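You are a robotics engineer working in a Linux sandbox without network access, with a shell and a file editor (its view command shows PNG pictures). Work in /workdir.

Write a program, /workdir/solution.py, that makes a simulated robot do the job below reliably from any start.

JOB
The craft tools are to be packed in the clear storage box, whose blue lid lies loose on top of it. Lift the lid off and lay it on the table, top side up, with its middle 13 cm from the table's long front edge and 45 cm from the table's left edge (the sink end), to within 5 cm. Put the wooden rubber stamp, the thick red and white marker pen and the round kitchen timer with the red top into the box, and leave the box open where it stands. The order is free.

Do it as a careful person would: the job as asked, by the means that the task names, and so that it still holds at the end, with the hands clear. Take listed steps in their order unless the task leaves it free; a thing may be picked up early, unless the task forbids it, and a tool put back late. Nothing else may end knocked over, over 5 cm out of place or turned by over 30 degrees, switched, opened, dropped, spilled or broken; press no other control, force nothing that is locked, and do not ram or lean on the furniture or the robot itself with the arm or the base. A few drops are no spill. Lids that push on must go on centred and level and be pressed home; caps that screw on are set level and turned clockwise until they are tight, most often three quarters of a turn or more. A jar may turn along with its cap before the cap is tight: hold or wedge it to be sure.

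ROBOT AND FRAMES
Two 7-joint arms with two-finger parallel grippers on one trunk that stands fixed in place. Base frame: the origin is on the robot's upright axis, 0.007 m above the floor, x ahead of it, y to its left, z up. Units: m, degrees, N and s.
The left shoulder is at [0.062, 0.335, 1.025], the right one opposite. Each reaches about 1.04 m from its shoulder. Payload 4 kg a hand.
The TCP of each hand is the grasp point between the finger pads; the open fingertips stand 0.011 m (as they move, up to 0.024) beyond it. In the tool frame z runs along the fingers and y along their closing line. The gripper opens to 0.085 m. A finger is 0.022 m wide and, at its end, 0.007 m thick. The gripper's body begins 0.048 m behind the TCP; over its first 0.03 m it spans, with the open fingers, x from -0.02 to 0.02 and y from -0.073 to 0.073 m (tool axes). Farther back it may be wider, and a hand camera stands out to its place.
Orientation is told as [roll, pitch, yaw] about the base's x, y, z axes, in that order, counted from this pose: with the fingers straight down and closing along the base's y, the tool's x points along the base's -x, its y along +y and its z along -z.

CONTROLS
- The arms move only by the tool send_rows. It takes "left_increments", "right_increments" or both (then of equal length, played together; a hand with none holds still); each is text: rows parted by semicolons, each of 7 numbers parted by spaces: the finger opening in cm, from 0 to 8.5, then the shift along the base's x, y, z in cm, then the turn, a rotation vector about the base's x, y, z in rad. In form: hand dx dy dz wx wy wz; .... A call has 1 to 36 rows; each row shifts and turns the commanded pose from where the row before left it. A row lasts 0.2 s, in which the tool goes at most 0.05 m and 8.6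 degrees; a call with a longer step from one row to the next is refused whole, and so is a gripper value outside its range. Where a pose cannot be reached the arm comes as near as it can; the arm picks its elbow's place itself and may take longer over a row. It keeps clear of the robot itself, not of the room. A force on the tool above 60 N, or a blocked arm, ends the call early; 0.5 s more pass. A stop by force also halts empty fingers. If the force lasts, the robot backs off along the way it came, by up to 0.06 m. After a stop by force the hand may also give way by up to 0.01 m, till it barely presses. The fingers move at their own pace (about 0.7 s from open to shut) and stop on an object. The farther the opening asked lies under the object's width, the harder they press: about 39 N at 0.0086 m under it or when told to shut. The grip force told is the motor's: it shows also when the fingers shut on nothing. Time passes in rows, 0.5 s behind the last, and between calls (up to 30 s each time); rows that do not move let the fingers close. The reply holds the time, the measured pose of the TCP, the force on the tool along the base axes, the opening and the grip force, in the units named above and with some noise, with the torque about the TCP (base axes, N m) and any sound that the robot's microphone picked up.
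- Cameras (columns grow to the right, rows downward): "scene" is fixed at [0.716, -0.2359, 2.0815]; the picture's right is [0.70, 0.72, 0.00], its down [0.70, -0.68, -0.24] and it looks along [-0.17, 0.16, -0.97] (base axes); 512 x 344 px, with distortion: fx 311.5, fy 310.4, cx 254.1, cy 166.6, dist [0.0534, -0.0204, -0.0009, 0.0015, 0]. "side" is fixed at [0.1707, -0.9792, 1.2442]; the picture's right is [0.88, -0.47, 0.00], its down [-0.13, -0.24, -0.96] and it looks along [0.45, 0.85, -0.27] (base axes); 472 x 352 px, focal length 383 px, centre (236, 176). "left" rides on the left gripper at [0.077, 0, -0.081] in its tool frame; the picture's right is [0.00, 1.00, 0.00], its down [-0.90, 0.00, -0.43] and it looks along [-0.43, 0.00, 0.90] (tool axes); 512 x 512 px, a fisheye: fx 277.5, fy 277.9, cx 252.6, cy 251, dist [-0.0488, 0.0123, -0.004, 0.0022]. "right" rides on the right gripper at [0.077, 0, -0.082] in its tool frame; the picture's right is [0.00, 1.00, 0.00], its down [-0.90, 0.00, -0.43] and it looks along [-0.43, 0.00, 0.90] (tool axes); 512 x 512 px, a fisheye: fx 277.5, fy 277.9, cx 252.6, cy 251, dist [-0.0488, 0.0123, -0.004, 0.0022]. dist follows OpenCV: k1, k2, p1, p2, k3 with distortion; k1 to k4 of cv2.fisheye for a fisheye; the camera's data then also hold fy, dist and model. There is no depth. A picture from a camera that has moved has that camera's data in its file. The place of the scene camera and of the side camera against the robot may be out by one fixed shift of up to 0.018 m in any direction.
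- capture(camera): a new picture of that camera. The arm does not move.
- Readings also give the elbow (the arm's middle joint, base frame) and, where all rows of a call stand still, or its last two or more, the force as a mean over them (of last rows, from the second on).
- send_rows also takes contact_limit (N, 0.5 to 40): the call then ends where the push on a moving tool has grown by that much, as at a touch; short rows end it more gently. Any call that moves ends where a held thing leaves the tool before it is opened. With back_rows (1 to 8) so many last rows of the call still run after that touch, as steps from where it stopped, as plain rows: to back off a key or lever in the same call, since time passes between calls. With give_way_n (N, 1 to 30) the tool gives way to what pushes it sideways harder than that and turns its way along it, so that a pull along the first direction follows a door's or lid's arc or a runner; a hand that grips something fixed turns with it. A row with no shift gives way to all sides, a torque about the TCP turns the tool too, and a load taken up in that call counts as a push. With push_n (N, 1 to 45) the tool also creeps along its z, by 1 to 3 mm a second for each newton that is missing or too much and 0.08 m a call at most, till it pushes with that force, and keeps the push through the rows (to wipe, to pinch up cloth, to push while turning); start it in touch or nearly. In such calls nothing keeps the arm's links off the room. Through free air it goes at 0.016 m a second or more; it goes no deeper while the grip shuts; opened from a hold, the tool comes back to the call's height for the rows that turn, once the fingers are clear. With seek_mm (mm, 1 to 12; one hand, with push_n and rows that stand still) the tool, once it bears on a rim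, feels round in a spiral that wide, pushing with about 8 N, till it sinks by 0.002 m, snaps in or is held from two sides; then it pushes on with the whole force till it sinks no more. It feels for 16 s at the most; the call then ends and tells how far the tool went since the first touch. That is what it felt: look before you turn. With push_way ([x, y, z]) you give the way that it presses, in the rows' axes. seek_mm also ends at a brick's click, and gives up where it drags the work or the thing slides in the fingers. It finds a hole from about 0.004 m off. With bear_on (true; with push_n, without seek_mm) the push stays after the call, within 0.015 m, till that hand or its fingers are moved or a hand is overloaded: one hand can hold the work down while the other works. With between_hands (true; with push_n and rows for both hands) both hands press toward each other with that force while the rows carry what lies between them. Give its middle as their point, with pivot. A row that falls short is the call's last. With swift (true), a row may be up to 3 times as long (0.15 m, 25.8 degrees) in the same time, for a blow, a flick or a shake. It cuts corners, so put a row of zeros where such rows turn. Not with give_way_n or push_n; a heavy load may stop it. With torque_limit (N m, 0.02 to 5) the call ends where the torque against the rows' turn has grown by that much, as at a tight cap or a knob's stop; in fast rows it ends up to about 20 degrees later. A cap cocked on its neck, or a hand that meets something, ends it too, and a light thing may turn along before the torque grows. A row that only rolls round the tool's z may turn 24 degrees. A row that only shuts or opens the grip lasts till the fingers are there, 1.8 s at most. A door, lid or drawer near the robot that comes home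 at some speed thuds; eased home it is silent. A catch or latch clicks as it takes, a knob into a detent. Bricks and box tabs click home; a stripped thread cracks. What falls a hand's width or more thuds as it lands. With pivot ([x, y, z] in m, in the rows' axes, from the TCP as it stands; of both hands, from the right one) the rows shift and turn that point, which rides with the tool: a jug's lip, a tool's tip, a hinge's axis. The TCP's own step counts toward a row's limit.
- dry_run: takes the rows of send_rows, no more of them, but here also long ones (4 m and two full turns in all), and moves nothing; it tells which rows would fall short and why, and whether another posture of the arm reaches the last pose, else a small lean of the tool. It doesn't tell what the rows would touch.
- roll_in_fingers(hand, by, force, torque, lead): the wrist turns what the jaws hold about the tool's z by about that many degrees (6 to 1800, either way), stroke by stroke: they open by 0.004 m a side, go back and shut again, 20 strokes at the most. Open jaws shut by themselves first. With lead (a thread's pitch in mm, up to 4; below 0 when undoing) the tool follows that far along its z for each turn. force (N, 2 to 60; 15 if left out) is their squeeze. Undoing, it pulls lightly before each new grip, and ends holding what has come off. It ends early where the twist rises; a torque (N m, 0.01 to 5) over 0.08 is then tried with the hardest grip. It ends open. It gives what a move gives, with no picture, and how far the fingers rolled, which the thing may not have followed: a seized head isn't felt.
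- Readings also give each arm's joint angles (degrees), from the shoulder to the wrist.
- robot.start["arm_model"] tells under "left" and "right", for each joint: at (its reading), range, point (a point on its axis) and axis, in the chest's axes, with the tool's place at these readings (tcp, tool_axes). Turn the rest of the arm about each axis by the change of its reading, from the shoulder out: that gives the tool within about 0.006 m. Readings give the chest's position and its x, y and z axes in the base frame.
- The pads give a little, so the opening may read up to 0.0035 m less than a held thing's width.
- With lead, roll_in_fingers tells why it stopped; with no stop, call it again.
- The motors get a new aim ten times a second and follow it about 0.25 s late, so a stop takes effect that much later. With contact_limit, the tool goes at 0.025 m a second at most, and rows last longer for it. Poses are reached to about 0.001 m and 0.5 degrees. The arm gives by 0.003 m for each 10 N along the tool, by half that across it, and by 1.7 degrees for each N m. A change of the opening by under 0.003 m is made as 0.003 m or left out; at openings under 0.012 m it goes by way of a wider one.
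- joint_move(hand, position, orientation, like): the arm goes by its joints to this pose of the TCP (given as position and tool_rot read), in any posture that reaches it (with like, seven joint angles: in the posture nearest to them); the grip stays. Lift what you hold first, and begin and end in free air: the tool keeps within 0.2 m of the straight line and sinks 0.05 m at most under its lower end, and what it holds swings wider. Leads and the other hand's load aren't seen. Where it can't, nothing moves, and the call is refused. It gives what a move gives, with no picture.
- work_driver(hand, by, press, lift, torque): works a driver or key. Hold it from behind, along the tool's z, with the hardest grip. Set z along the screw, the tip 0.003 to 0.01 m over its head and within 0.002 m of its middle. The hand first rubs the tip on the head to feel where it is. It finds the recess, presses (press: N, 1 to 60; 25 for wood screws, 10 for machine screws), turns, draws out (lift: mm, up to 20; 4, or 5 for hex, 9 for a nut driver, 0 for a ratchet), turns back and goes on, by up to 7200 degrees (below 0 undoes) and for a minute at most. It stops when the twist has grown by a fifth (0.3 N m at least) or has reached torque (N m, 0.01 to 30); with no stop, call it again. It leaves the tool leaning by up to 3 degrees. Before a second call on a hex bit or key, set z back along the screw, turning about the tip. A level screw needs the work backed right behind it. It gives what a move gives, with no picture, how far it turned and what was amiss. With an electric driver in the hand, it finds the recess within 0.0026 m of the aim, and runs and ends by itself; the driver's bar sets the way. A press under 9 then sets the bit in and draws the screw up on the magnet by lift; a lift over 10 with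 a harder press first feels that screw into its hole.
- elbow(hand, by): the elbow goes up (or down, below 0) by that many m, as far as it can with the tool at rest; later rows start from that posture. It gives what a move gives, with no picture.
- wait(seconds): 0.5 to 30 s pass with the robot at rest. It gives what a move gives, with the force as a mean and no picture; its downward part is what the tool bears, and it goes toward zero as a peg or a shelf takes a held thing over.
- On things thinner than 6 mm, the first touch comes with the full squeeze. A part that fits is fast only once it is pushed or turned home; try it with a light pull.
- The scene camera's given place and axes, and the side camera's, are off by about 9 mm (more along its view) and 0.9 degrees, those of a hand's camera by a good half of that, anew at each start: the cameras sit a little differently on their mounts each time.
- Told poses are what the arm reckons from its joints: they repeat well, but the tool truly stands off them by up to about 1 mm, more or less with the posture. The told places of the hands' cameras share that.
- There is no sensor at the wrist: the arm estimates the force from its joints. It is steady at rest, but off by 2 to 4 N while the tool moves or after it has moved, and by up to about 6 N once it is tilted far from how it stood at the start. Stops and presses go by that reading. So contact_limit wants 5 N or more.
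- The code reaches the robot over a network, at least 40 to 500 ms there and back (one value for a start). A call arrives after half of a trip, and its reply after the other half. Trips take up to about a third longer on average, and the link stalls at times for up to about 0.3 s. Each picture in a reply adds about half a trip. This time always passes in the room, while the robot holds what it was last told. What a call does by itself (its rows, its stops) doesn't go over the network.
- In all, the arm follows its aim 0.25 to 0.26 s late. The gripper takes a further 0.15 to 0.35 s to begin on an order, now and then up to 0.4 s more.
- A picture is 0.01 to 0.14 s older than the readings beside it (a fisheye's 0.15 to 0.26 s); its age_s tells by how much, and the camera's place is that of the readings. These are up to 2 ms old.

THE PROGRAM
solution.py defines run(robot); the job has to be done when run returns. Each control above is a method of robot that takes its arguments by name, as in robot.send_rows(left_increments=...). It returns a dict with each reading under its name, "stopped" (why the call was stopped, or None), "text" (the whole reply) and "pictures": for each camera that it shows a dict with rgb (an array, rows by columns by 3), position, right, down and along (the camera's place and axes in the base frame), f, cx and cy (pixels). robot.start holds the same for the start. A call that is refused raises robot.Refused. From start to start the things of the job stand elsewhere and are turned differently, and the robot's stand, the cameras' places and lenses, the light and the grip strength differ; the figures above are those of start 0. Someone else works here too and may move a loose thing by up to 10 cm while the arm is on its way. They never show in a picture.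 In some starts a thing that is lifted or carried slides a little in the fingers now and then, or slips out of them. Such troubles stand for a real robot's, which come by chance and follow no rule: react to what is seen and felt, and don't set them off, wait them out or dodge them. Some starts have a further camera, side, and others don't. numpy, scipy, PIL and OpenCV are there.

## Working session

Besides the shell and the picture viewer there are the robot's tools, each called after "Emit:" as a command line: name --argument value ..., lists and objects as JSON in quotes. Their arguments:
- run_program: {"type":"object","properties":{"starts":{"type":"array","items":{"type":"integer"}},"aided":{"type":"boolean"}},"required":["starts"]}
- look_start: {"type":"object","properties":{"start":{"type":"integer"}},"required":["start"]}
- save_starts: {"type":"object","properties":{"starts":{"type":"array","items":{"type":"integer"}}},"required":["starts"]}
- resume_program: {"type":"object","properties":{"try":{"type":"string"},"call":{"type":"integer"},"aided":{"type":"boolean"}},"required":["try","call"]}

Start 0 reads:
time_s: 0.0
left_position: [0.3631, 0.1004, 1.205]
left_tool_rot: [0.1, -0.1, -0.2]
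left_wrist_force: [0.0, 0.0, 0.0]
left_moment: [0.0, 0.0, 0.0]
left_opening: 0.0853
left_grasp_force: 0.1
left_joint angles: [25.3, 11.0, -15.8, 65.5, 3.2, 103.9, 140.1]
left_elbow: [0.1329, 0.3021, 1.4379]
right_position: [0.3234, -0.1926, 1.205]
right_tool_rot: [0.0, -0.1, 0.0]
right_wrist_force: [0.0, 0.0, 0.0]
right_moment: [0.0, 0.0, 0.0]
right_opening: 0.0853
right_grasp_force: 0.0
right_joint angles: [44.6, -1.9, 16.5, 79.1, 0.6, 102.7, 152.0]
right_elbow: [0.055, -0.3421, 1.4451]
chest position: [0.0001, 0.0001, 1.0249]
chest axes: [[1.0, 0.0, 0.0], [0.0, 1.0, 0.0], [0.0, 0.0, 1.0]]
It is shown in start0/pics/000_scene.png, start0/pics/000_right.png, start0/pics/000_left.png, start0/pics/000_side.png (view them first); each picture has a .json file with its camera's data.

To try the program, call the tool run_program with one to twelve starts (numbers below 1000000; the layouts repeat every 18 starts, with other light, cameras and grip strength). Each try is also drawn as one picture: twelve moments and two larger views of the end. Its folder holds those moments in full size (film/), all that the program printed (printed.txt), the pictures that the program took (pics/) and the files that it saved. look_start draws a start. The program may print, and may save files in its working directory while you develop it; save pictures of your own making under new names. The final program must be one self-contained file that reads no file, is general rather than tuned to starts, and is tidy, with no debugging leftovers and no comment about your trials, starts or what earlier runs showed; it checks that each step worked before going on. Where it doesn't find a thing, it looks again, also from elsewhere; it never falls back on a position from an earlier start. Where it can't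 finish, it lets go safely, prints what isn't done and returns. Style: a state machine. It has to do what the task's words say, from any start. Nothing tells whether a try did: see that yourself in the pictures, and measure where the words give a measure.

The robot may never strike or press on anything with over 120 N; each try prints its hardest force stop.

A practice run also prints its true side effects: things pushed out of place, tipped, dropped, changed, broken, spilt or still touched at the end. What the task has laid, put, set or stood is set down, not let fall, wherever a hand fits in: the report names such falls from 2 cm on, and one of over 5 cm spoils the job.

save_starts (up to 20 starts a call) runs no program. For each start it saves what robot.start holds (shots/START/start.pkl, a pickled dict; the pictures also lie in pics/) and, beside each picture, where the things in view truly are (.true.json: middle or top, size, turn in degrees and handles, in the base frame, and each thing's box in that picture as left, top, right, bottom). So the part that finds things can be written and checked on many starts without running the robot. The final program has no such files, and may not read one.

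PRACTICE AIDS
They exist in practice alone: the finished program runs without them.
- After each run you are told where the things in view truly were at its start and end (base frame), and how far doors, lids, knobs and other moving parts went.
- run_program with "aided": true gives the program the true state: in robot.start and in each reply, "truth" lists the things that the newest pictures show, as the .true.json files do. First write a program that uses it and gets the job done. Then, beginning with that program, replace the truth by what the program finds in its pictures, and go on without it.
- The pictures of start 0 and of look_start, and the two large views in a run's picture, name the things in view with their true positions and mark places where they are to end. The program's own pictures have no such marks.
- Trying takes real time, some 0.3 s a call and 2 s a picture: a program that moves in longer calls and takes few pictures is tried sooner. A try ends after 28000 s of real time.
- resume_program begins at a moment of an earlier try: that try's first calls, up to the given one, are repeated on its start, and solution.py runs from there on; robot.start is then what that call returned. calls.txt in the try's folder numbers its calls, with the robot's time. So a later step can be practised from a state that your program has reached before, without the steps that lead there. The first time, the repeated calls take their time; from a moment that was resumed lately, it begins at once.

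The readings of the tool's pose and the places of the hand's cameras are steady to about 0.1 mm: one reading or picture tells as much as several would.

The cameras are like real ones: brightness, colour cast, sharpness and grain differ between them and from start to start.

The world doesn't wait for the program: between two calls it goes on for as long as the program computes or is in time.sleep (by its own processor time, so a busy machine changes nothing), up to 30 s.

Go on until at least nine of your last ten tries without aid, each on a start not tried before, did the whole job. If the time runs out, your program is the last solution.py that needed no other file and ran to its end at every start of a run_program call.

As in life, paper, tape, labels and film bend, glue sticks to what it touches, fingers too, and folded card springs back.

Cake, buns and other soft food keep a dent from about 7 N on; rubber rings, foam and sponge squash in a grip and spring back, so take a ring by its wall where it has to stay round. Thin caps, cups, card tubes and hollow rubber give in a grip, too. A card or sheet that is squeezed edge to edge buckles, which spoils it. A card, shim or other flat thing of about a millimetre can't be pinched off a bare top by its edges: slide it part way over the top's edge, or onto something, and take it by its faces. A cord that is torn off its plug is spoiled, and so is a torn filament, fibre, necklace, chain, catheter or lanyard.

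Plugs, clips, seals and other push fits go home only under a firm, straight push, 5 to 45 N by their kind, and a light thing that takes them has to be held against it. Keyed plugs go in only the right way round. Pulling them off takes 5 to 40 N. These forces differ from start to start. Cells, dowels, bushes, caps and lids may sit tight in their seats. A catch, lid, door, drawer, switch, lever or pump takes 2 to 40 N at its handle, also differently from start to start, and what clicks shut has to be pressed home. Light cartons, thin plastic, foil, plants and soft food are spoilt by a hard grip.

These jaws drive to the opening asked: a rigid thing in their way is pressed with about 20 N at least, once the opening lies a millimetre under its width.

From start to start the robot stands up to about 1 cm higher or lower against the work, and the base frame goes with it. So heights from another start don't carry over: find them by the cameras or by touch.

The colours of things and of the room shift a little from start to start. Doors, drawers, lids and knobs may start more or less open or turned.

```bash
cd /workdir && ls -laR . | head -50 && for f in start0/pics/*.json; do echo $f; cat $f; echo; done; nproc; free -g; python3 -c "import cv2, scipy, numpy; print(cv2.__version__, scipy.__version__, numpy.__version__)"; pip list 2>/dev/null
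```

```text
.:
total 16
drwxr-xr-x  4 agent agent 4096 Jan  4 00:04 .
drwxr-xr-x 22 root  root  4096 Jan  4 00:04 ..
drwxr-xr-x  2 agent agent 4096 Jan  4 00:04 pics
drwxr-xr-x  3 agent agent 4096 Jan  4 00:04 start0

./pics:
total 8
drwxr-xr-x 2 agent agent 4096 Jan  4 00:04 .
drwxr-xr-x 4 agent agent 4096 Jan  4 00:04 ..

./start0:
total 12
drwxr-xr-x 3 agent agent 4096 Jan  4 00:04 .
drwxr-xr-x 4 agent agent 4096 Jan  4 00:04 ..
drwxr-xr-x 2 agent agent 4096 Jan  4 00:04 pics

./start0/pics:
total 1300
drwxr-xr-x 2 agent agent   4096 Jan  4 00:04 .
drwxr-xr-x 3 agent agent   4096 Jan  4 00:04 ..
-rw-r--r-- 1 agent agent    271 Jan  1  1970 000_left.json
-rw-r--r-- 1 agent agent 347720 Jan  1  1970 000_left.png
-rw-r--r-- 1 agent agent    272 Jan  1  1970 000_right.json
-rw-r--r-- 1 agent agent 398820 Jan  1  1970 000_right.png
-rw-r--r-- 1 agent agent    276 Jan  1  1970 000_scene.json
-rw-r--r-- 1 agent agent 278473 Jan  1  1970 000_scene.png
-rw-r--r-- 1 agent agent    199 Jan  1  1970 000_side.json
-rw-r--r-- 1 agent agent 277561 Jan  1  1970 000_side.png
start0/pics/000_left.json
{"position": [0.2856, 0.1021, 1.2858], "right": [0.004, 1.0, 0.0006], "down": [0.9016, -0.0039, 0.4326], "along": [0.4326, -0.0012, -0.9016], "f": 277.5, "cx": 252.6, "cy": 251.0, "fy": 277.9, "dist": [-0.0488, 0.0123, -0.004, 0.0022], "model": "fisheye", "age_s": 0.196}
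start0/pics/000_right.json
{"position": [0.2473, -0.1932, 1.2866], "right": [0.0011, 1.0, -0.0006], "down": [0.9023, -0.0008, 0.431], "along": [0.431, -0.0009, -0.9023], "f": 277.5, "cx": 252.6, "cy": 251.0, "fy": 277.9, "dist": [-0.0488, 0.0123, -0.004, 0.0022], "model": "fisheye", "age_s": 0.236}
start0/pics/000_scene.json
{"position": [0.716, -0.2359, 2.0815], "right": [0.6963, 0.7178, 0.0], "down": [0.6977, -0.6767, -0.2352], "along": [-0.1688, 0.1638, -0.9719], "f": 311.5, "cx": 254.1, "cy": 166.6, "fy": 310.4, "dist": [0.0534, -0.0204, -0.0009, 0.0015, 0], "model": "radial", "age_s": 0.101}
start0/pics/000_side.json
{"position": [0.1707, -0.9792, 1.2442], "right": [0.8826, -0.4701, 0.0], "down": [-0.1261, -0.2368, -0.9633], "along": [0.4529, 0.8503, -0.2683], "f": 383.0, "cx": 236.0, "cy": 176.0, "age_s": 0.095}
2
               total        used        free      shared  buff/cache   available
Mem:               3           0           3           0           0           3
Swap:              0           0           0
4.12.0 1.16.1 2.3.5
```

View /workdir/start0/pics/000_scene.png

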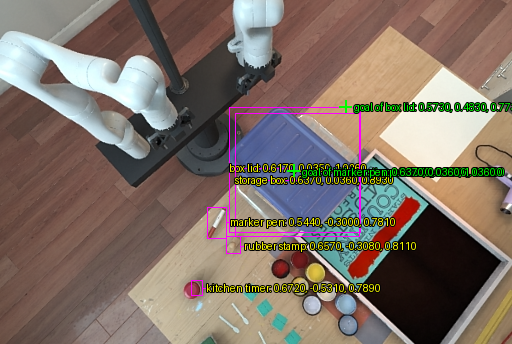

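View /workdir/start0/pics/000_right.png

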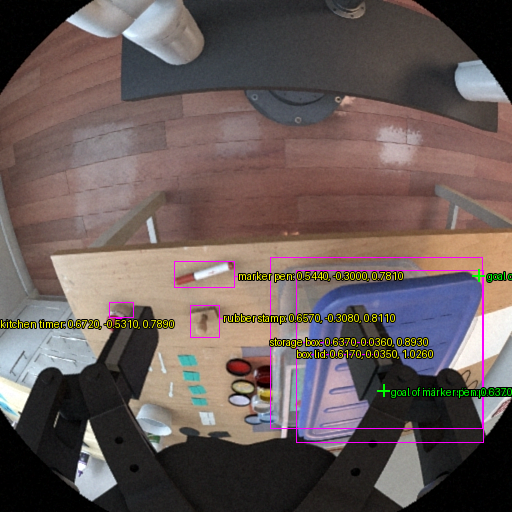

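View /workdir/start0/pics/000_left.png

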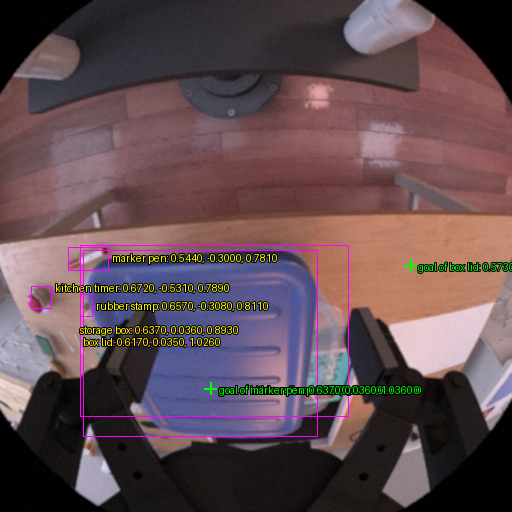

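View /workdir/start0/pics/000_side.png

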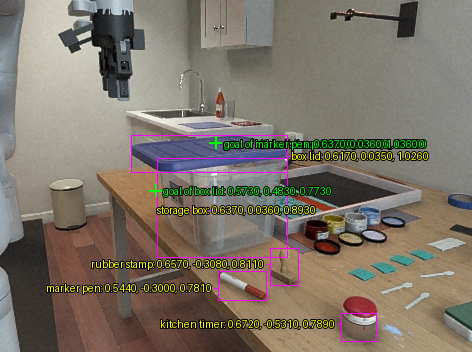

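Emit:
save_starts --starts '[0,1,2,3,4,5,6,7,8,9,10,11,12,13,14,15,16,17]'

```text
shots/0: start.pkl, pics/000_scene.true.json, pics/000_right.true.json, pics/000_left.true.json, pics/000_side.true.json
shots/1: start.pkl, pics/000_scene.true.json, pics/000_right.true.json, pics/000_left.true.json, pics/000_side.true.json
shots/2: start.pkl, pics/000_scene.true.json, pics/000_right.true.json, pics/000_left.true.json, pics/000_side.true.json
shots/3: start.pkl, pics/000_scene.true.json, pics/000_right.true.json, pics/000_left.true.json, pics/000_side.true.json
shots/4: start.pkl, pics/000_scene.true.json, pics/000_right.true.json, pics/000_left.true.json, pics/000_side.true.json
shots/5: start.pkl, pics/000_scene.true.json, pics/000_right.true.json, pics/000_left.true.json, pics/000_side.true.json
shots/6: start.pkl, pics/000_scene.true.json, pics/000_right.true.json, pics/000_left.true.json, pics/000_side.true.json
shots/7: start.pkl, pics/000_scene.true.json, pics/000_right.true.json, pics/000_left.true.json, pics/000_side.true.json
shots/8: start.pkl, pics/000_scene.true.json, pics/000_right.true.json, pics/000_left.true.json, pics/000_side.true.json
shots/9: start.pkl, pics/000_scene.true.json, pics/000_right.true.json, pics/000_left.true.json, pics/000_side.true.json
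shots/10: start.pkl, pics/000_scene.true.json, pics/000_right.true.json, pics/000_left.true.json, pics/000_side.true.json
shots/11: start.pkl, pics/000_scene.true.json, pics/000_right.true.json, pics/000_left.true.json, pics/000_side.true.json
shots/12: start.pkl, pics/000_scene.true.json, pics/000_right.true.json, pics/000_left.true.json, pics/000_side.true.json
shots/13: start.pkl, pics/000_scene.true.json, pics/000_right.true.json, pics/000_left.true.json, pics/000_side.true.json
shots/14: start.pkl, pics/000_scene.true.json, pics/000_right.true.json, pics/000_left.true.json, pics/000_side.true.json
shots/15: start.pkl, pics/000_scene.true.json, pics/000_right.true.json, pics/000_left.true.json, pics/000_side.true.json
shots/16: start.pkl, pics/000_scene.true.json, pics/000_right.true.json, pics/000_left.true.json, pics/000_side.true.json
shots/17: start.pkl, pics/000_scene.true.json, pics/000_right.true.json, pics/000_left.true.json, pics/000_side.true.json
```

```bash
cd /workdir && ls -R shots/0 && cat shots/0/pics/000_scene.true.json && echo && python3 -c "
import pickle
s=pickle.load(open('shots/0/start.pkl','rb'))
for k,v in s.items():
    if k=='pictures':
        for c,p in v.items():
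            print(c,{a:(b if a!='rgb' else b.shape) for a,b in p.items()})
    else: print(k,':',v)
"
```

```text
shots/0:
pics
start.pkl

shots/0/pics:
000_left.json
000_left.png
000_left.true.json
000_right.json
000_right.png
000_right.true.json
000_scene.json
000_scene.png
000_scene.true.json
000_side.json
000_side.png
000_side.true.json
{"time_s": 0.0, "things": [{"name": "box lid", "centre": [0.617, 0.035, 1.026], "size": [0.4, 0.29, 0.024], "yaw": 3.0, "tilt": 0, "foot_top_z": [1.014, 1.037], "box": [229, 107, 360, 232]}, {"name": "kitchen timer", "centre": [0.672, -0.531, 0.789], "size": [0.062, 0.062, 0.034], "yaw": -29.0, "tilt": 0, "foot_top_z": [0.772, 0.807], "box": [191, 280, 202, 295]}, {"name": "storage box", "centre": [0.637, 0.036, 0.893], "size": [0.391, 0.281, 0.242], "yaw": -87.0, "tilt": 0, "foot_top_z": [0.772, 1.014], "box": [235, 113, 359, 236]}, {"name": "rubber stamp", "centre": [0.657, -0.308, 0.811], "size": [0.062, 0.03, 0.078], "yaw": 103.0, "tilt": 0, "foot_top_z": [0.772, 0.85], "box": [226, 236, 240, 253]}, {"name": "marker pen", "centre": [0.544, -0.3, 0.781], "size": [0.135, 0.02, 0.018], "yaw": -71.0, "tilt": 0, "foot_top_z": [0.772, 0.79], "box": [207, 207, 226, 238]}]}
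stopped : None
text : time_s: 0.0
left_position: [0.3631, 0.1004, 1.205]
left_tool_rot: [0.1, -0.1, -0.2]
left_wrist_force: [0.0, 0.0, 0.0]
left_moment: [0.0, 0.0, 0.0]
left_opening: 0.0853
left_grasp_force: 0.1
left_joint angles: [25.3, 11.0, -15.8, 65.5, 3.2, 103.9, 140.1]
left_elbow: [0.1329, 0.3021, 1.4379]
right_position: [0.3234, -0.1926, 1.205]
right_tool_rot: [0.0, -0.1, 0.0]
right_wrist_force: [0.0, 0.0, 0.0]
right_moment: [0.0, 0.0, 0.0]
right_opening: 0.0853
right_grasp_force: 0.0
right_joint angles: [44.6, -1.9, 16.5, 79.1, 0.6, 102.7, 152.0]
right_elbow: [0.055, -0.3421, 1.4451]
chest position: [0.0001, 0.0001, 1.0249]
chest axes: [[1.0, 0.0, 0.0], [0.0, 1.0, 0.0], [0.0, 0.0, 1.0]]
time_s : 0.0
left_position : [0.3631, 0.1004, 1.205]
left_tool_rot : [0.1, -0.1, -0.2]
left_wrist_force : [0.0, 0.0, 0.0]
left_moment : [0.0, 0.0, 0.0]
left_opening : 0.0853
left_grasp_force : 0.1
left_joint angles : [25.3, 11.0, -15.8, 65.5, 3.2, 103.9, 140.1]
left_elbow : [0.1329, 0.3021, 1.4379]
right_position : [0.3234, -0.1926, 1.205]
right_tool_rot : [0.0, -0.1, 0.0]
right_wrist_force : [0.0, 0.0, 0.0]
right_moment : [0.0, 0.0, 0.0]
right_opening : 0.0853
right_grasp_force : 0.0
right_joint angles : [44.6, -1.9, 16.5, 79.1, 0.6, 102.7, 152.0]
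right_elbow : [0.055, -0.3421, 1.4451]
chest position : [0.0001, 0.0001, 1.0249]
chest axes : [[1.0, 0.0, 0.0], [0.0, 1.0, 0.0], [0.0, 0.0, 1.0]]
scene {'position': array([ 0.716 , -0.2359,  2.0815]), 'right': array([0.6963, 0.7178, 0.    ]), 'down': array([ 0.6977, -0.6767, -0.2352]), 'along': array([-0.1688,  0.1638, -0.9719]), 'f': 311.5, 'cx': 254.1, 'cy': 166.6, 'fy': 310.4, 'dist': array([ 0.0534, -0.0204, -0.0009,  0.0015,  0.    ]), 'model': 'radial', 'age_s': 0.101, 'rgb': (344, 512, 3)}
right {'position': array([ 0.2473, -0.1932,  1.2866]), 'right': array([ 1.1e-03,  1.0e+00, -6.0e-04]), 'down': array([ 9.023e-01, -8.000e-04,  4.310e-01]), 'along': array([ 4.310e-01, -9.000e-04, -9.023e-01]), 'f': 277.5, 'cx': 252.6, 'cy': 251.0, 'fy': 277.9, 'dist': array([-0.0488,  0.0123, -0.004 ,  0.0022]), 'model': 'fisheye', 'age_s': 0.236, 'rgb': (512, 512, 3)}
left {'position': array([0.2856, 0.1021, 1.2858]), 'right': array([4.e-03, 1.e+00, 6.e-04]), 'down': array([ 0.9016, -0.0039,  0.4326]), 'along': array([ 0.4326, -0.0012, -0.9016]), 'f': 277.5, 'cx': 252.6, 'cy': 251.0, 'fy': 277.9, 'dist': array([-0.0488,  0.0123, -0.004 ,  0.0022]), 'model': 'fisheye', 'age_s': 0.196, 'rgb': (512, 512, 3)}
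side {'position': array([ 0.1707, -0.9792,  1.2442]), 'right': array([ 0.8826, -0.4701,  0.    ]), 'down': array([-0.1261, -0.2368, -0.9633]), 'along': array([ 0.4529,  0.8503, -0.2683]), 'f': 383.0, 'cx': 236.0, 'cy': 176.0, 'age_s': 0.095, 'rgb': (352, 472, 3)}
arm_model : {'left': {'at': [25.28, 10.96, -15.84, 65.45, 3.21, 103.9, 140.13], 'range': [[-175.0, 175.0], [-126.0, 126.0], [-175.0, 175.0], [2.0, 145.0], [-175.0, 175.0], [-117.0, 117.0], [-175.0, 175.0]], 'point': [[0.06, 0.33, -0.1284], [0.0623, 0.3349, 0.0], [0.1012, 0.3235, 0.2065], [0.1332, 0.3016, 0.4134], [0.2838, 0.1665, 0.4641], [0.3623, 0.1002, 0.4896], [0.3626, 0.1002, 0.3222]], 'axis': [[0.0, 0.0, -1.0], [0.427, 0.9043, 0.0], [0.172, -0.0812, 0.9817], [0.6531, 0.7555, -0.0519], [0.7422, -0.6251, 0.2415], [0.6437, 0.7653, 0.0025], [0.0026, 0.0011, -1.0]], 'slides': [False, False, False, False, False, False, False], 'tcp': [0.363, 0.1004, 0.1801], 'tool_axes': [[-1.0, 0.0034, -0.0026], [0.0034, 1.0, 0.0011], [0.0026, 0.0011, -1.0]]}, 'right': {'at': [44.61, -1.89, 16.51, 79.1, 0.58, 102.65, 151.97], 'range': [[-175.0, 175.0], [-126.0, 126.0], [-175.0, 175.0], [2.0, 145.0], [-175.0, 175.0], [-117.0, 117.0], [-175.0, 175.0]], 'point': [[0.06, -0.33, -0.1284], [0.0638, -0.3338, 0.0], [0.0633, -0.3432, 0.2103], [0.0554, -0.3425, 0.4206], [0.2319, -0.2414, 0.4665], [0.3231, -0.1928, 0.4898], [0.3232, -0.1926, 0.3223]], 'axis': [[0.0, 0.0, 1.0], [-0.7023, 0.7119, 0.0], [0.0234, 0.0231, -0.9995], [-0.4711, 0.882, 0.0094], [-0.8614, -0.4578, -0.2199], [-0.4692, 0.8831, -0.0004], [-0.001, 0.0, 1.0]], 'slides': [False, False, False, False, False, False, False], 'tcp': [0.3233, -0.1926, 0.1803], 'tool_axes': [[-1.0, 0.0008, -0.001], [0.0008, 1.0, 0.0001], [0.001, 0.0, -1.0]]}}
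```

```bash
cd /workdir && cat > tools_truth.py <<'E'
import json,glob,pickle
def truth(s):
    d={}
    for f in glob.glob(f'shots/{s}/pics/*.true.json'):
        for t in json.load(open(f))['things']: d[t['name']]=t
    return d
if __name__=='__main__':
  for s in range(18):
    d=truth(s); st=pickle.load(open(f'shots/{s}/start.pkl','rb'))
    print(s, st['left_position'], st['right_position'], st['chest position'], st['pictures']['scene']['position'], st['pictures']['scene']['rgb'].shape, st['pictures'].get('side',{}).get('position'), st['pictures']['left']['model'], st['pictures']['left']['f'])
    for n in sorted(d):
        t=d[n]; print('   ',n,t['centre'],t['size'],t['yaw'],t['tilt'],t['foot_top_z'], {k:v for k,v in t.items() if k not in('name','centre','size','yaw','tilt','foot_top_z','box')})
E
python3 tools_truth.py
python3 -c "
from PIL import Image
for cam in ['scene','side','left','right']:
  for k in range(2):
    ims=[Image.open(f'shots/{s}/pics/000_{cam}.png') for s in range(9*k,9*k+9)]
    w=max(i.width for i in ims);h=max(i.height for i in ims)
    M=Image.new('RGB',(3*w,3*h))
    for i,im in enumerate(ims): M.paste(im,((i%3)*w,(i//3)*h))
    M.save(f'/tmp/m_{cam}{k}.png')
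"
```

```text
0 [0.3631, 0.1004, 1.205] [0.3234, -0.1926, 1.205] [0.0001, 0.0001, 1.0249] [ 0.716  -0.2359  2.0815] (344, 512, 3) [ 0.1707 -0.9792  1.2442] fisheye 277.5
    box lid [0.617, 0.035, 1.026] [0.4, 0.29, 0.024] 3.0 0 [1.014, 1.037] {}
    kitchen timer [0.672, -0.531, 0.789] [0.062, 0.062, 0.034] -29.0 0 [0.772, 0.807] {}
    marker pen [0.544, -0.3, 0.781] [0.135, 0.02, 0.018] -71.0 0 [0.772, 0.79] {}
    rubber stamp [0.657, -0.308, 0.811] [0.062, 0.03, 0.078] 103.0 0 [0.772, 0.85] {}
    storage box [0.637, 0.036, 0.893] [0.391, 0.281, 0.242] -87.0 0 [0.772, 1.014] {}
1 [0.3753, -0.0307, 1.2087] [0.3067, -0.3425, 1.2097] [-0.0, 0.0, 1.0248] [0.8555 0.0026 2.119 ] (344, 512, 3) [1.4822 0.2815 1.4539] fisheye 277.5
    box lid [0.53, -0.122, 1.03] [0.4, 0.29, 0.024] -8.0 0 [1.018, 1.042] {}
    kitchen timer [0.572, -0.507, 0.794] [0.062, 0.062, 0.034] 31.0 0 [0.776, 0.811] {}
    marker pen [0.598, -0.666, 0.786] [0.135, 0.02, 0.018] -63.0 0 [0.776, 0.795] {}
    plywood blank [0.541, -0.131, 0.81] [0.24, 0.16, 0.012] -95.0 0 [0.804, 0.816] {}
    rubber stamp [0.452, -0.503, 0.815] [0.062, 0.03, 0.078] 82.0 0 [0.776, 0.854] {}
    storage box [0.55, -0.124, 0.897] [0.391, 0.281, 0.242] -98.0 0 [0.776, 1.018] {}Traceback (most recent call last):
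  File "/workdir/tools_truth.py", line 12, in <module>
    t=d[n]; print('   ',n,t['centre'],t['size'],t['yaw'],t['tilt'],t['foot_top_z'], {k:v for k,v in t.items() if k not in('name','centre','size','yaw','tilt','foot_top_z','box')})
                          ~^^^^^^^^^^
KeyError: 'centre'
```

```bash
cd /workdir && cat > tools_truth.py <<'E'
import json,glob,pickle
def truth(s):
    d={}
    for f in glob.glob(f'shots/{s}/pics/*.true.json'):
        for t in json.load(open(f))['things']: d[t['name']]=t
    return d
if __name__=='__main__':
  for s in range(18):
    d=truth(s); st=pickle.load(open(f'shots/{s}/start.pkl','rb'))
    print(s, st['left_position'], st['right_position'], st['pictures']['scene']['position'], st['pictures']['scene']['rgb'].shape, st['pictures'].get('side',{}).get('position'), st['pictures']['left']['model'], st['pictures']['left']['f'])
    for n in sorted(d):
        t=d[n]; print('   ',*[v if k in ('name','centre','size','yaw','tilt','foot_top_z') else (k,v) for k,v in t.items() if k!='box'])
E
python3 tools_truth.py; ls /tmp/m_*
```

```text
0 [0.3631, 0.1004, 1.205] [0.3234, -0.1926, 1.205] [ 0.716  -0.2359  2.0815] (344, 512, 3) [ 0.1707 -0.9792  1.2442] fisheye 277.5
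    box lid [0.617, 0.035, 1.026] [0.4, 0.29, 0.024] 3.0 0 [1.014, 1.037]
    kitchen timer [0.672, -0.531, 0.789] [0.062, 0.062, 0.034] -29.0 0 [0.772, 0.807]
    marker pen [0.544, -0.3, 0.781] [0.135, 0.02, 0.018] -71.0 0 [0.772, 0.79]
    rubber stamp [0.657, -0.308, 0.811] [0.062, 0.03, 0.078] 103.0 0 [0.772, 0.85]
    storage box [0.637, 0.036, 0.893] [0.391, 0.281, 0.242] -87.0 0 [0.772, 1.014]
1 [0.3753, -0.0307, 1.2087] [0.3067, -0.3425, 1.2097] [0.8555 0.0026 2.119 ] (344, 512, 3) [1.4822 0.2815 1.4539] fisheye 277.5
    box lid [0.53, -0.122, 1.03] [0.4, 0.29, 0.024] -8.0 0 [1.018, 1.042]
    kitchen timer [0.572, -0.507, 0.794] [0.062, 0.062, 0.034] 31.0 0 [0.776, 0.811]
    marker pen [0.598, -0.666, 0.786] [0.135, 0.02, 0.018] -63.0 0 [0.776, 0.795]
    plywood blank [0.541, -0.131, 0.81] [0.24, 0.16, 0.012] -95.0 0 [0.804, 0.816]
    rubber stamp [0.452, -0.503, 0.815] [0.062, 0.03, 0.078] 82.0 0 [0.776, 0.854]
    storage box [0.55, -0.124, 0.897] [0.391, 0.281, 0.242] -98.0 0 [0.776, 1.018]
    wooden table leaf ('top', [0.584, 0.011, 0.777]) [1.56, 0.27] -95.0
2 [0.3477, 0.1429, 1.2109] [0.3182, -0.2002, 1.2106] [ 0.4824 -0.2224  2.0048] (344, 512, 3) [ 1.489  -0.0697  1.3332] fisheye 277.5
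    box lid [0.595, 0.05, 1.031] [0.4, 0.29, 0.024] 179.0 0 [1.02, 1.043]
    kitchen timer [0.721, -0.276, 0.795] [0.062, 0.062, 0.034] -73.0 0 [0.778, 0.812]
    marker pen [0.583, -0.306, 0.787] [0.135, 0.02, 0.018] -133.0 0 [0.778, 0.796]
    rubber stamp [0.707, -0.402, 0.817] [0.062, 0.03, 0.078] -51.0 0 [0.778, 0.856]
    storage box [0.575, 0.05, 0.899] [0.391, 0.281, 0.242] 89.0 0 [0.778, 1.02]
3 [0.3678, 0.0791, 1.2147] [0.3651, -0.2791, 1.2147] [0.505  0.061  2.0966] (344, 512, 3) [ 1.4438 -0.3036  1.4537] fisheye 277.5
    box lid [0.607, 0.02, 1.036] [0.4, 0.29, 0.024] 3.0 0 [1.024, 1.047]
    kitchen timer [0.547, -0.516, 0.799] [0.062, 0.062, 0.034] -110.0 0 [0.782, 0.816]
    marker pen [0.527, -0.388, 0.791] [0.135, 0.02, 0.018] 164.0 0 [0.782, 0.8]
    rubber stamp [0.676, -0.244, 0.821] [0.062, 0.03, 0.078] -51.0 0 [0.782, 0.86]
    storage box [0.627, 0.021, 0.903] [0.391, 0.281, 0.242] -87.0 0 [0.782, 1.024]
4 [0.4662, 0.5763, 1.2149] [0.3208, -0.1965, 1.2142] [0.7961 0.1096 2.1393] (344, 512, 3) [1.307  0.7533 1.3076] fisheye 277.5
    box lid [0.631, 0.019, 1.035] [0.4, 0.29, 0.024] 172.0 0 [1.023, 1.047]
    kitchen timer [0.722, -0.48, 0.799] [0.062, 0.062, 0.034] 143.0 0 [0.781, 0.816]
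    marker pen [0.582, -0.622, 0.79] [0.135, 0.02, 0.018] 27.0 0 [0.781, 0.799]
    rubber stamp [0.685, -0.25, 0.82] [0.062, 0.03, 0.078] -97.0 0 [0.781, 0.859]
    storage box [0.611, 0.022, 0.902] [0.391, 0.281, 0.242] 82.0 0 [0.781, 1.023]
    wooden table leaf ('top', [0.639, 0.117, 0.781]) [1.56, 0.27] -89.0
5 [0.3716, 0.0578, 1.2201] [0.307, -0.2175, 1.2476] [0.6826 0.1728 2.0748] (344, 512, 3) [ 1.4812 -0.2014  1.4528] fisheye 277.5
    box lid [0.568, 0.038, 1.041] [0.4, 0.29, 0.024] -2.0 0 [1.029, 1.053]
    kitchen timer [0.736, -0.403, 0.804] [0.062, 0.062, 0.034] -99.0 0 [0.787, 0.822]
    marker pen [0.554, -0.51, 0.796] [0.135, 0.02, 0.018] -58.0 0 [0.787, 0.805]
    rubber stamp [0.499, -0.278, 0.826] [0.062, 0.03, 0.078] 163.0 0 [0.787, 0.865]
    storage box [0.588, 0.037, 0.908] [0.391, 0.281, 0.242] -92.0 0 [0.787, 1.029]
6 [0.3739, 0.039, 1.2506] [0.2791, -0.2517, 1.248] [0.6584 0.186  2.101 ] (344, 512, 3) [-0.3469 -0.5122  1.4184] fisheye 277.5
    box lid [0.618, -0.053, 1.041] [0.4, 0.29, 0.024] 174.0 0 [1.03, 1.053]
    kitchen timer [0.664, -0.611, 0.805] [0.062, 0.062, 0.034] -91.0 0 [0.788, 0.822]
    marker pen [0.537, -0.54, 0.797] [0.135, 0.02, 0.018] -172.0 0 [0.788, 0.806]
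    rubber stamp [0.544, -0.329, 0.827] [0.062, 0.03, 0.078] 155.0 0 [0.788, 0.866]
    storage box [0.598, -0.051, 0.909] [0.391, 0.281, 0.242] 84.0 0 [0.788, 1.03]
7 [0.3718, 0.0568, 1.2039] [0.3242, -0.1908, 1.2037] [0.7267 0.2079 2.0347] (344, 512, 3) [-0.0017 -0.8003  1.277 ] fisheye 277.5
    box lid [0.627, 0.022, 1.024] [0.4, 0.29, 0.024] 1.0 0 [1.013, 1.036]
    kitchen timer [0.728, -0.337, 0.788] [0.062, 0.062, 0.034] 90.0 0 [0.771, 0.805]
    marker pen [0.64, -0.44, 0.78] [0.135, 0.02, 0.018] 6.0 0 [0.771, 0.789]
    rubber stamp [0.552, -0.519, 0.81] [0.062, 0.03, 0.078] 89.0 0 [0.771, 0.849]
    storage box [0.647, 0.023, 0.892] [0.391, 0.281, 0.242] -89.0 0 [0.771, 1.013]
8 [0.4596, 0.0158, 1.2076] [0.3262, -0.324, 1.2077] [ 0.6707 -0.0313  2.0636] (344, 512, 3) [ 1.1134 -0.8501  1.2647] fisheye 277.5
    box lid [0.576, -0.054, 1.028] [0.4, 0.29, 0.024] 167.0 0 [1.016, 1.04]
    kitchen timer [0.56, -0.437, 0.792] [0.062, 0.062, 0.034] 158.0 0 [0.774, 0.809]
    marker pen [0.45, -0.354, 0.784] [0.135, 0.02, 0.018] -99.0 0 [0.774, 0.793]
    plywood blank [0.555, -0.057, 0.784] [0.24, 0.16, 0.012] 74.0 0 [0.778, 0.79]
    rubber stamp [0.458, -0.577, 0.813] [0.062, 0.03, 0.078] 135.0 0 [0.774, 0.852]
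    storage box [0.556, -0.05, 0.895] [0.391, 0.281, 0.242] 77.0 0 [0.774, 1.016]
9 [0.3667, 0.0845, 1.2081] [0.3358, -0.1714, 1.2083] [0.9604 0.0791 2.0979] (344, 512, 3) [-0.099  -0.9172  1.2267] fisheye 277.5
    box lid [0.605, 0.057, 1.029] [0.4, 0.29, 0.024] 5.0 0 [1.017, 1.041]
    kitchen timer [0.663, -0.211, 0.793] [0.062, 0.062, 0.034] 107.0 0 [0.775, 0.81]
    marker pen [0.758, -0.578, 0.784] [0.135, 0.02, 0.018] 92.0 0 [0.775, 0.793]
    rubber stamp [0.764, -0.267, 0.814] [0.062, 0.03, 0.078] 145.0 0 [0.775, 0.853]
    storage box [0.625, 0.059, 0.896] [0.391, 0.281, 0.242] -85.0 0 [0.775, 1.017]
10 [0.3636, 0.0964, 1.2083] [0.3483, -0.1415, 1.2081] [0.9113 0.1867 1.9568] (344, 512, 3) [1.1977 0.6551 1.4516] fisheye 277.5
    box lid [0.578, 0.078, 1.029] [0.4, 0.29, 0.024] 11.0 0 [1.017, 1.041]
    kitchen timer [0.692, -0.19, 0.793] [0.062, 0.062, 0.034] 9.0 0 [0.775, 0.81]
    marker pen [0.724, -0.337, 0.784] [0.135, 0.02, 0.018] 156.0 0 [0.775, 0.793]
    rubber stamp [0.719, -0.423, 0.814] [0.062, 0.03, 0.078] 179.0 0 [0.775, 0.853]
    storage box [0.598, 0.081, 0.896] [0.391, 0.281, 0.242] -79.0 0 [0.775, 1.017]
11 [0.3427, 0.1543, 1.2111] [0.3443, -0.1521, 1.2109] [ 0.7387 -0.2605  2.049 ] (344, 512, 3) [ 1.4442 -0.3603  1.3862] fisheye 277.5
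    box lid [0.6, 0.156, 1.032] [0.4, 0.29, 0.024] -172.0 0 [1.02, 1.044]
    kitchen timer [0.676, -0.104, 0.796] [0.062, 0.062, 0.034] 62.0 0 [0.778, 0.813]
    marker pen [0.506, -0.49, 0.787] [0.135, 0.02, 0.018] -71.0 0 [0.778, 0.796]
    rubber stamp [0.516, -0.104, 0.817] [0.062, 0.03, 0.078] 147.0 0 [0.778, 0.856]
    storage box [0.58, 0.154, 0.899] [0.391, 0.281, 0.242] 98.0 0 [0.778, 1.02]
12 [0.354, 0.1281, 1.2201] [0.3349, -0.1721, 1.2205] [ 0.8692 -0.1287  2.0398] (344, 512, 3) [ 1.5063 -0.2009  1.4145] fisheye 277.5
    box lid [0.606, 0.105, 1.041] [0.4, 0.29, 0.024] 175.0 0 [1.029, 1.053]
    kitchen timer [0.667, -0.453, 0.805] [0.062, 0.062, 0.034] 94.0 0 [0.787, 0.822]
    marker pen [0.742, -0.374, 0.796] [0.135, 0.02, 0.018] -91.0 0 [0.787, 0.805]
    rubber stamp [0.72, -0.21, 0.826] [0.062, 0.03, 0.078] 11.0 0 [0.787, 0.865]
    storage box [0.586, 0.107, 0.908] [0.391, 0.281, 0.242] 85.0 0 [0.787, 1.029]
13 [0.3685, 0.076, 1.2212] [0.312, -0.211, 1.2207] [ 0.6235 -0.0909  2.0441] (344, 512, 3) [-0.3226 -1.4477  1.5675] fisheye 277.5
    box lid [0.565, -0.078, 1.042] [0.4, 0.29, 0.024] -6.0 0 [1.03, 1.053]
    kitchen timer [0.61, -0.394, 0.805] [0.062, 0.062, 0.034] -92.0 0 [0.788, 0.823]
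    marker pen [0.53, -0.376, 0.797] [0.135, 0.02, 0.018] -114.0 0 [0.788, 0.806]
    rubber stamp [0.634, -0.501, 0.827] [0.062, 0.03, 0.078] 96.0 0 [0.788, 0.866]
    storage box [0.585, -0.08, 0.909] [0.391, 0.281, 0.242] -96.0 0 [0.788, 1.03]
14 [0.3353, 0.1705, 1.2192] [0.3438, -0.1533, 1.2192] [ 0.656  -0.34    1.9848] (344, 512, 3) [ 0.0585 -0.7581  1.2586] fisheye 277.5
    box lid [0.682, 0.158, 1.04] [0.4, 0.29, 0.024] 179.0 0 [1.028, 1.052]
    kitchen timer [0.679, -0.239, 0.803] [0.062, 0.062, 0.034] -14.0 0 [0.786, 0.821]
    marker pen [0.571, -0.43, 0.795] [0.135, 0.02, 0.018] -8.0 0 [0.786, 0.804]
    rubber stamp [0.546, -0.25, 0.825] [0.062, 0.03, 0.078] -113.0 0 [0.786, 0.864]
    storage box [0.662, 0.158, 0.907] [0.391, 0.281, 0.242] 89.0 0 [0.786, 1.028]
    wooden table leaf ('top', [0.648, 0.136, 0.786]) [1.56, 0.27] -88.0
15 [0.357, 0.1187, 1.2168] [0.3302, -0.1798, 1.217] [ 0.7427 -0.1622  2.0295] (344, 512, 3) [1.1331 0.6934 1.4532] fisheye 277.5
    box lid [0.441, 0.1, 1.038] [0.4, 0.29, 0.024] 4.0 0 [1.026, 1.05]
    kitchen timer [0.61, -0.399, 0.801] [0.062, 0.062, 0.034] -110.0 0 [0.784, 0.819]
    marker pen [0.413, -0.371, 0.793] [0.135, 0.02, 0.018] -91.0 0 [0.784, 0.802]
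    plywood blank [0.461, 0.109, 0.794] [0.24, 0.16, 0.012] -89.0 0 [0.788, 0.8]
    rubber stamp [0.605, -0.165, 0.823] [0.062, 0.03, 0.078] 78.0 0 [0.784, 0.862]
    storage box [0.461, 0.101, 0.905] [0.391, 0.281, 0.242] -86.0 0 [0.784, 1.026]
16 [0.3525, 0.1314, 1.2103] [0.3612, -0.1067, 1.2106] [0.6358 0.0286 2.0635] (344, 512, 3) [ 0.2208 -0.8175  1.2286] fisheye 277.5
    box lid [0.61, 0.105, 1.031] [0.4, 0.29, 0.024] 7.0 0 [1.019, 1.043]
    kitchen timer [0.731, -0.139, 0.795] [0.062, 0.062, 0.034] -9.0 0 [0.778, 0.812]
    marker pen [0.748, -0.298, 0.787] [0.135, 0.02, 0.018] 69.0 0 [0.778, 0.796]
    rubber stamp [0.517, -0.171, 0.817] [0.062, 0.03, 0.078] 78.0 0 [0.778, 0.856]
    storage box [0.63, 0.108, 0.899] [0.391, 0.281, 0.242] -83.0 0 [0.778, 1.019]
17 [0.4597, 0.0156, 1.2075] [0.3259, -0.3244, 1.2078] [0.7102 0.024  2.1361] (344, 512, 3) [-0.4073 -0.4572  1.3351] fisheye 277.5
    box lid [0.584, -0.024, 1.028] [0.4, 0.29, 0.024] -176.0 0 [1.017, 1.04]
    kitchen timer [0.579, -0.493, 0.792] [0.062, 0.062, 0.034] 106.0 0 [0.775, 0.809]
    marker pen [0.691, -0.56, 0.784] [0.135, 0.02, 0.018] 40.0 0 [0.775, 0.793]
    plywood blank [0.564, -0.033, 0.785] [0.24, 0.16, 0.012] 91.0 0 [0.779, 0.791]
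    rubber stamp [0.572, -0.405, 0.814] [0.062, 0.03, 0.078] 45.0 0 [0.775, 0.853]
    storage box [0.564, -0.025, 0.896] [0.391, 0.281, 0.242] 94.0 0 [0.775, 1.017]
/tmp/m_left0.png
/tmp/m_left1.png
/tmp/m_right0.png
/tmp/m_right1.png
/tmp/m_scene0.png
/tmp/m_scene1.png
/tmp/m_side0.png
/tmp/m_side1.png
```

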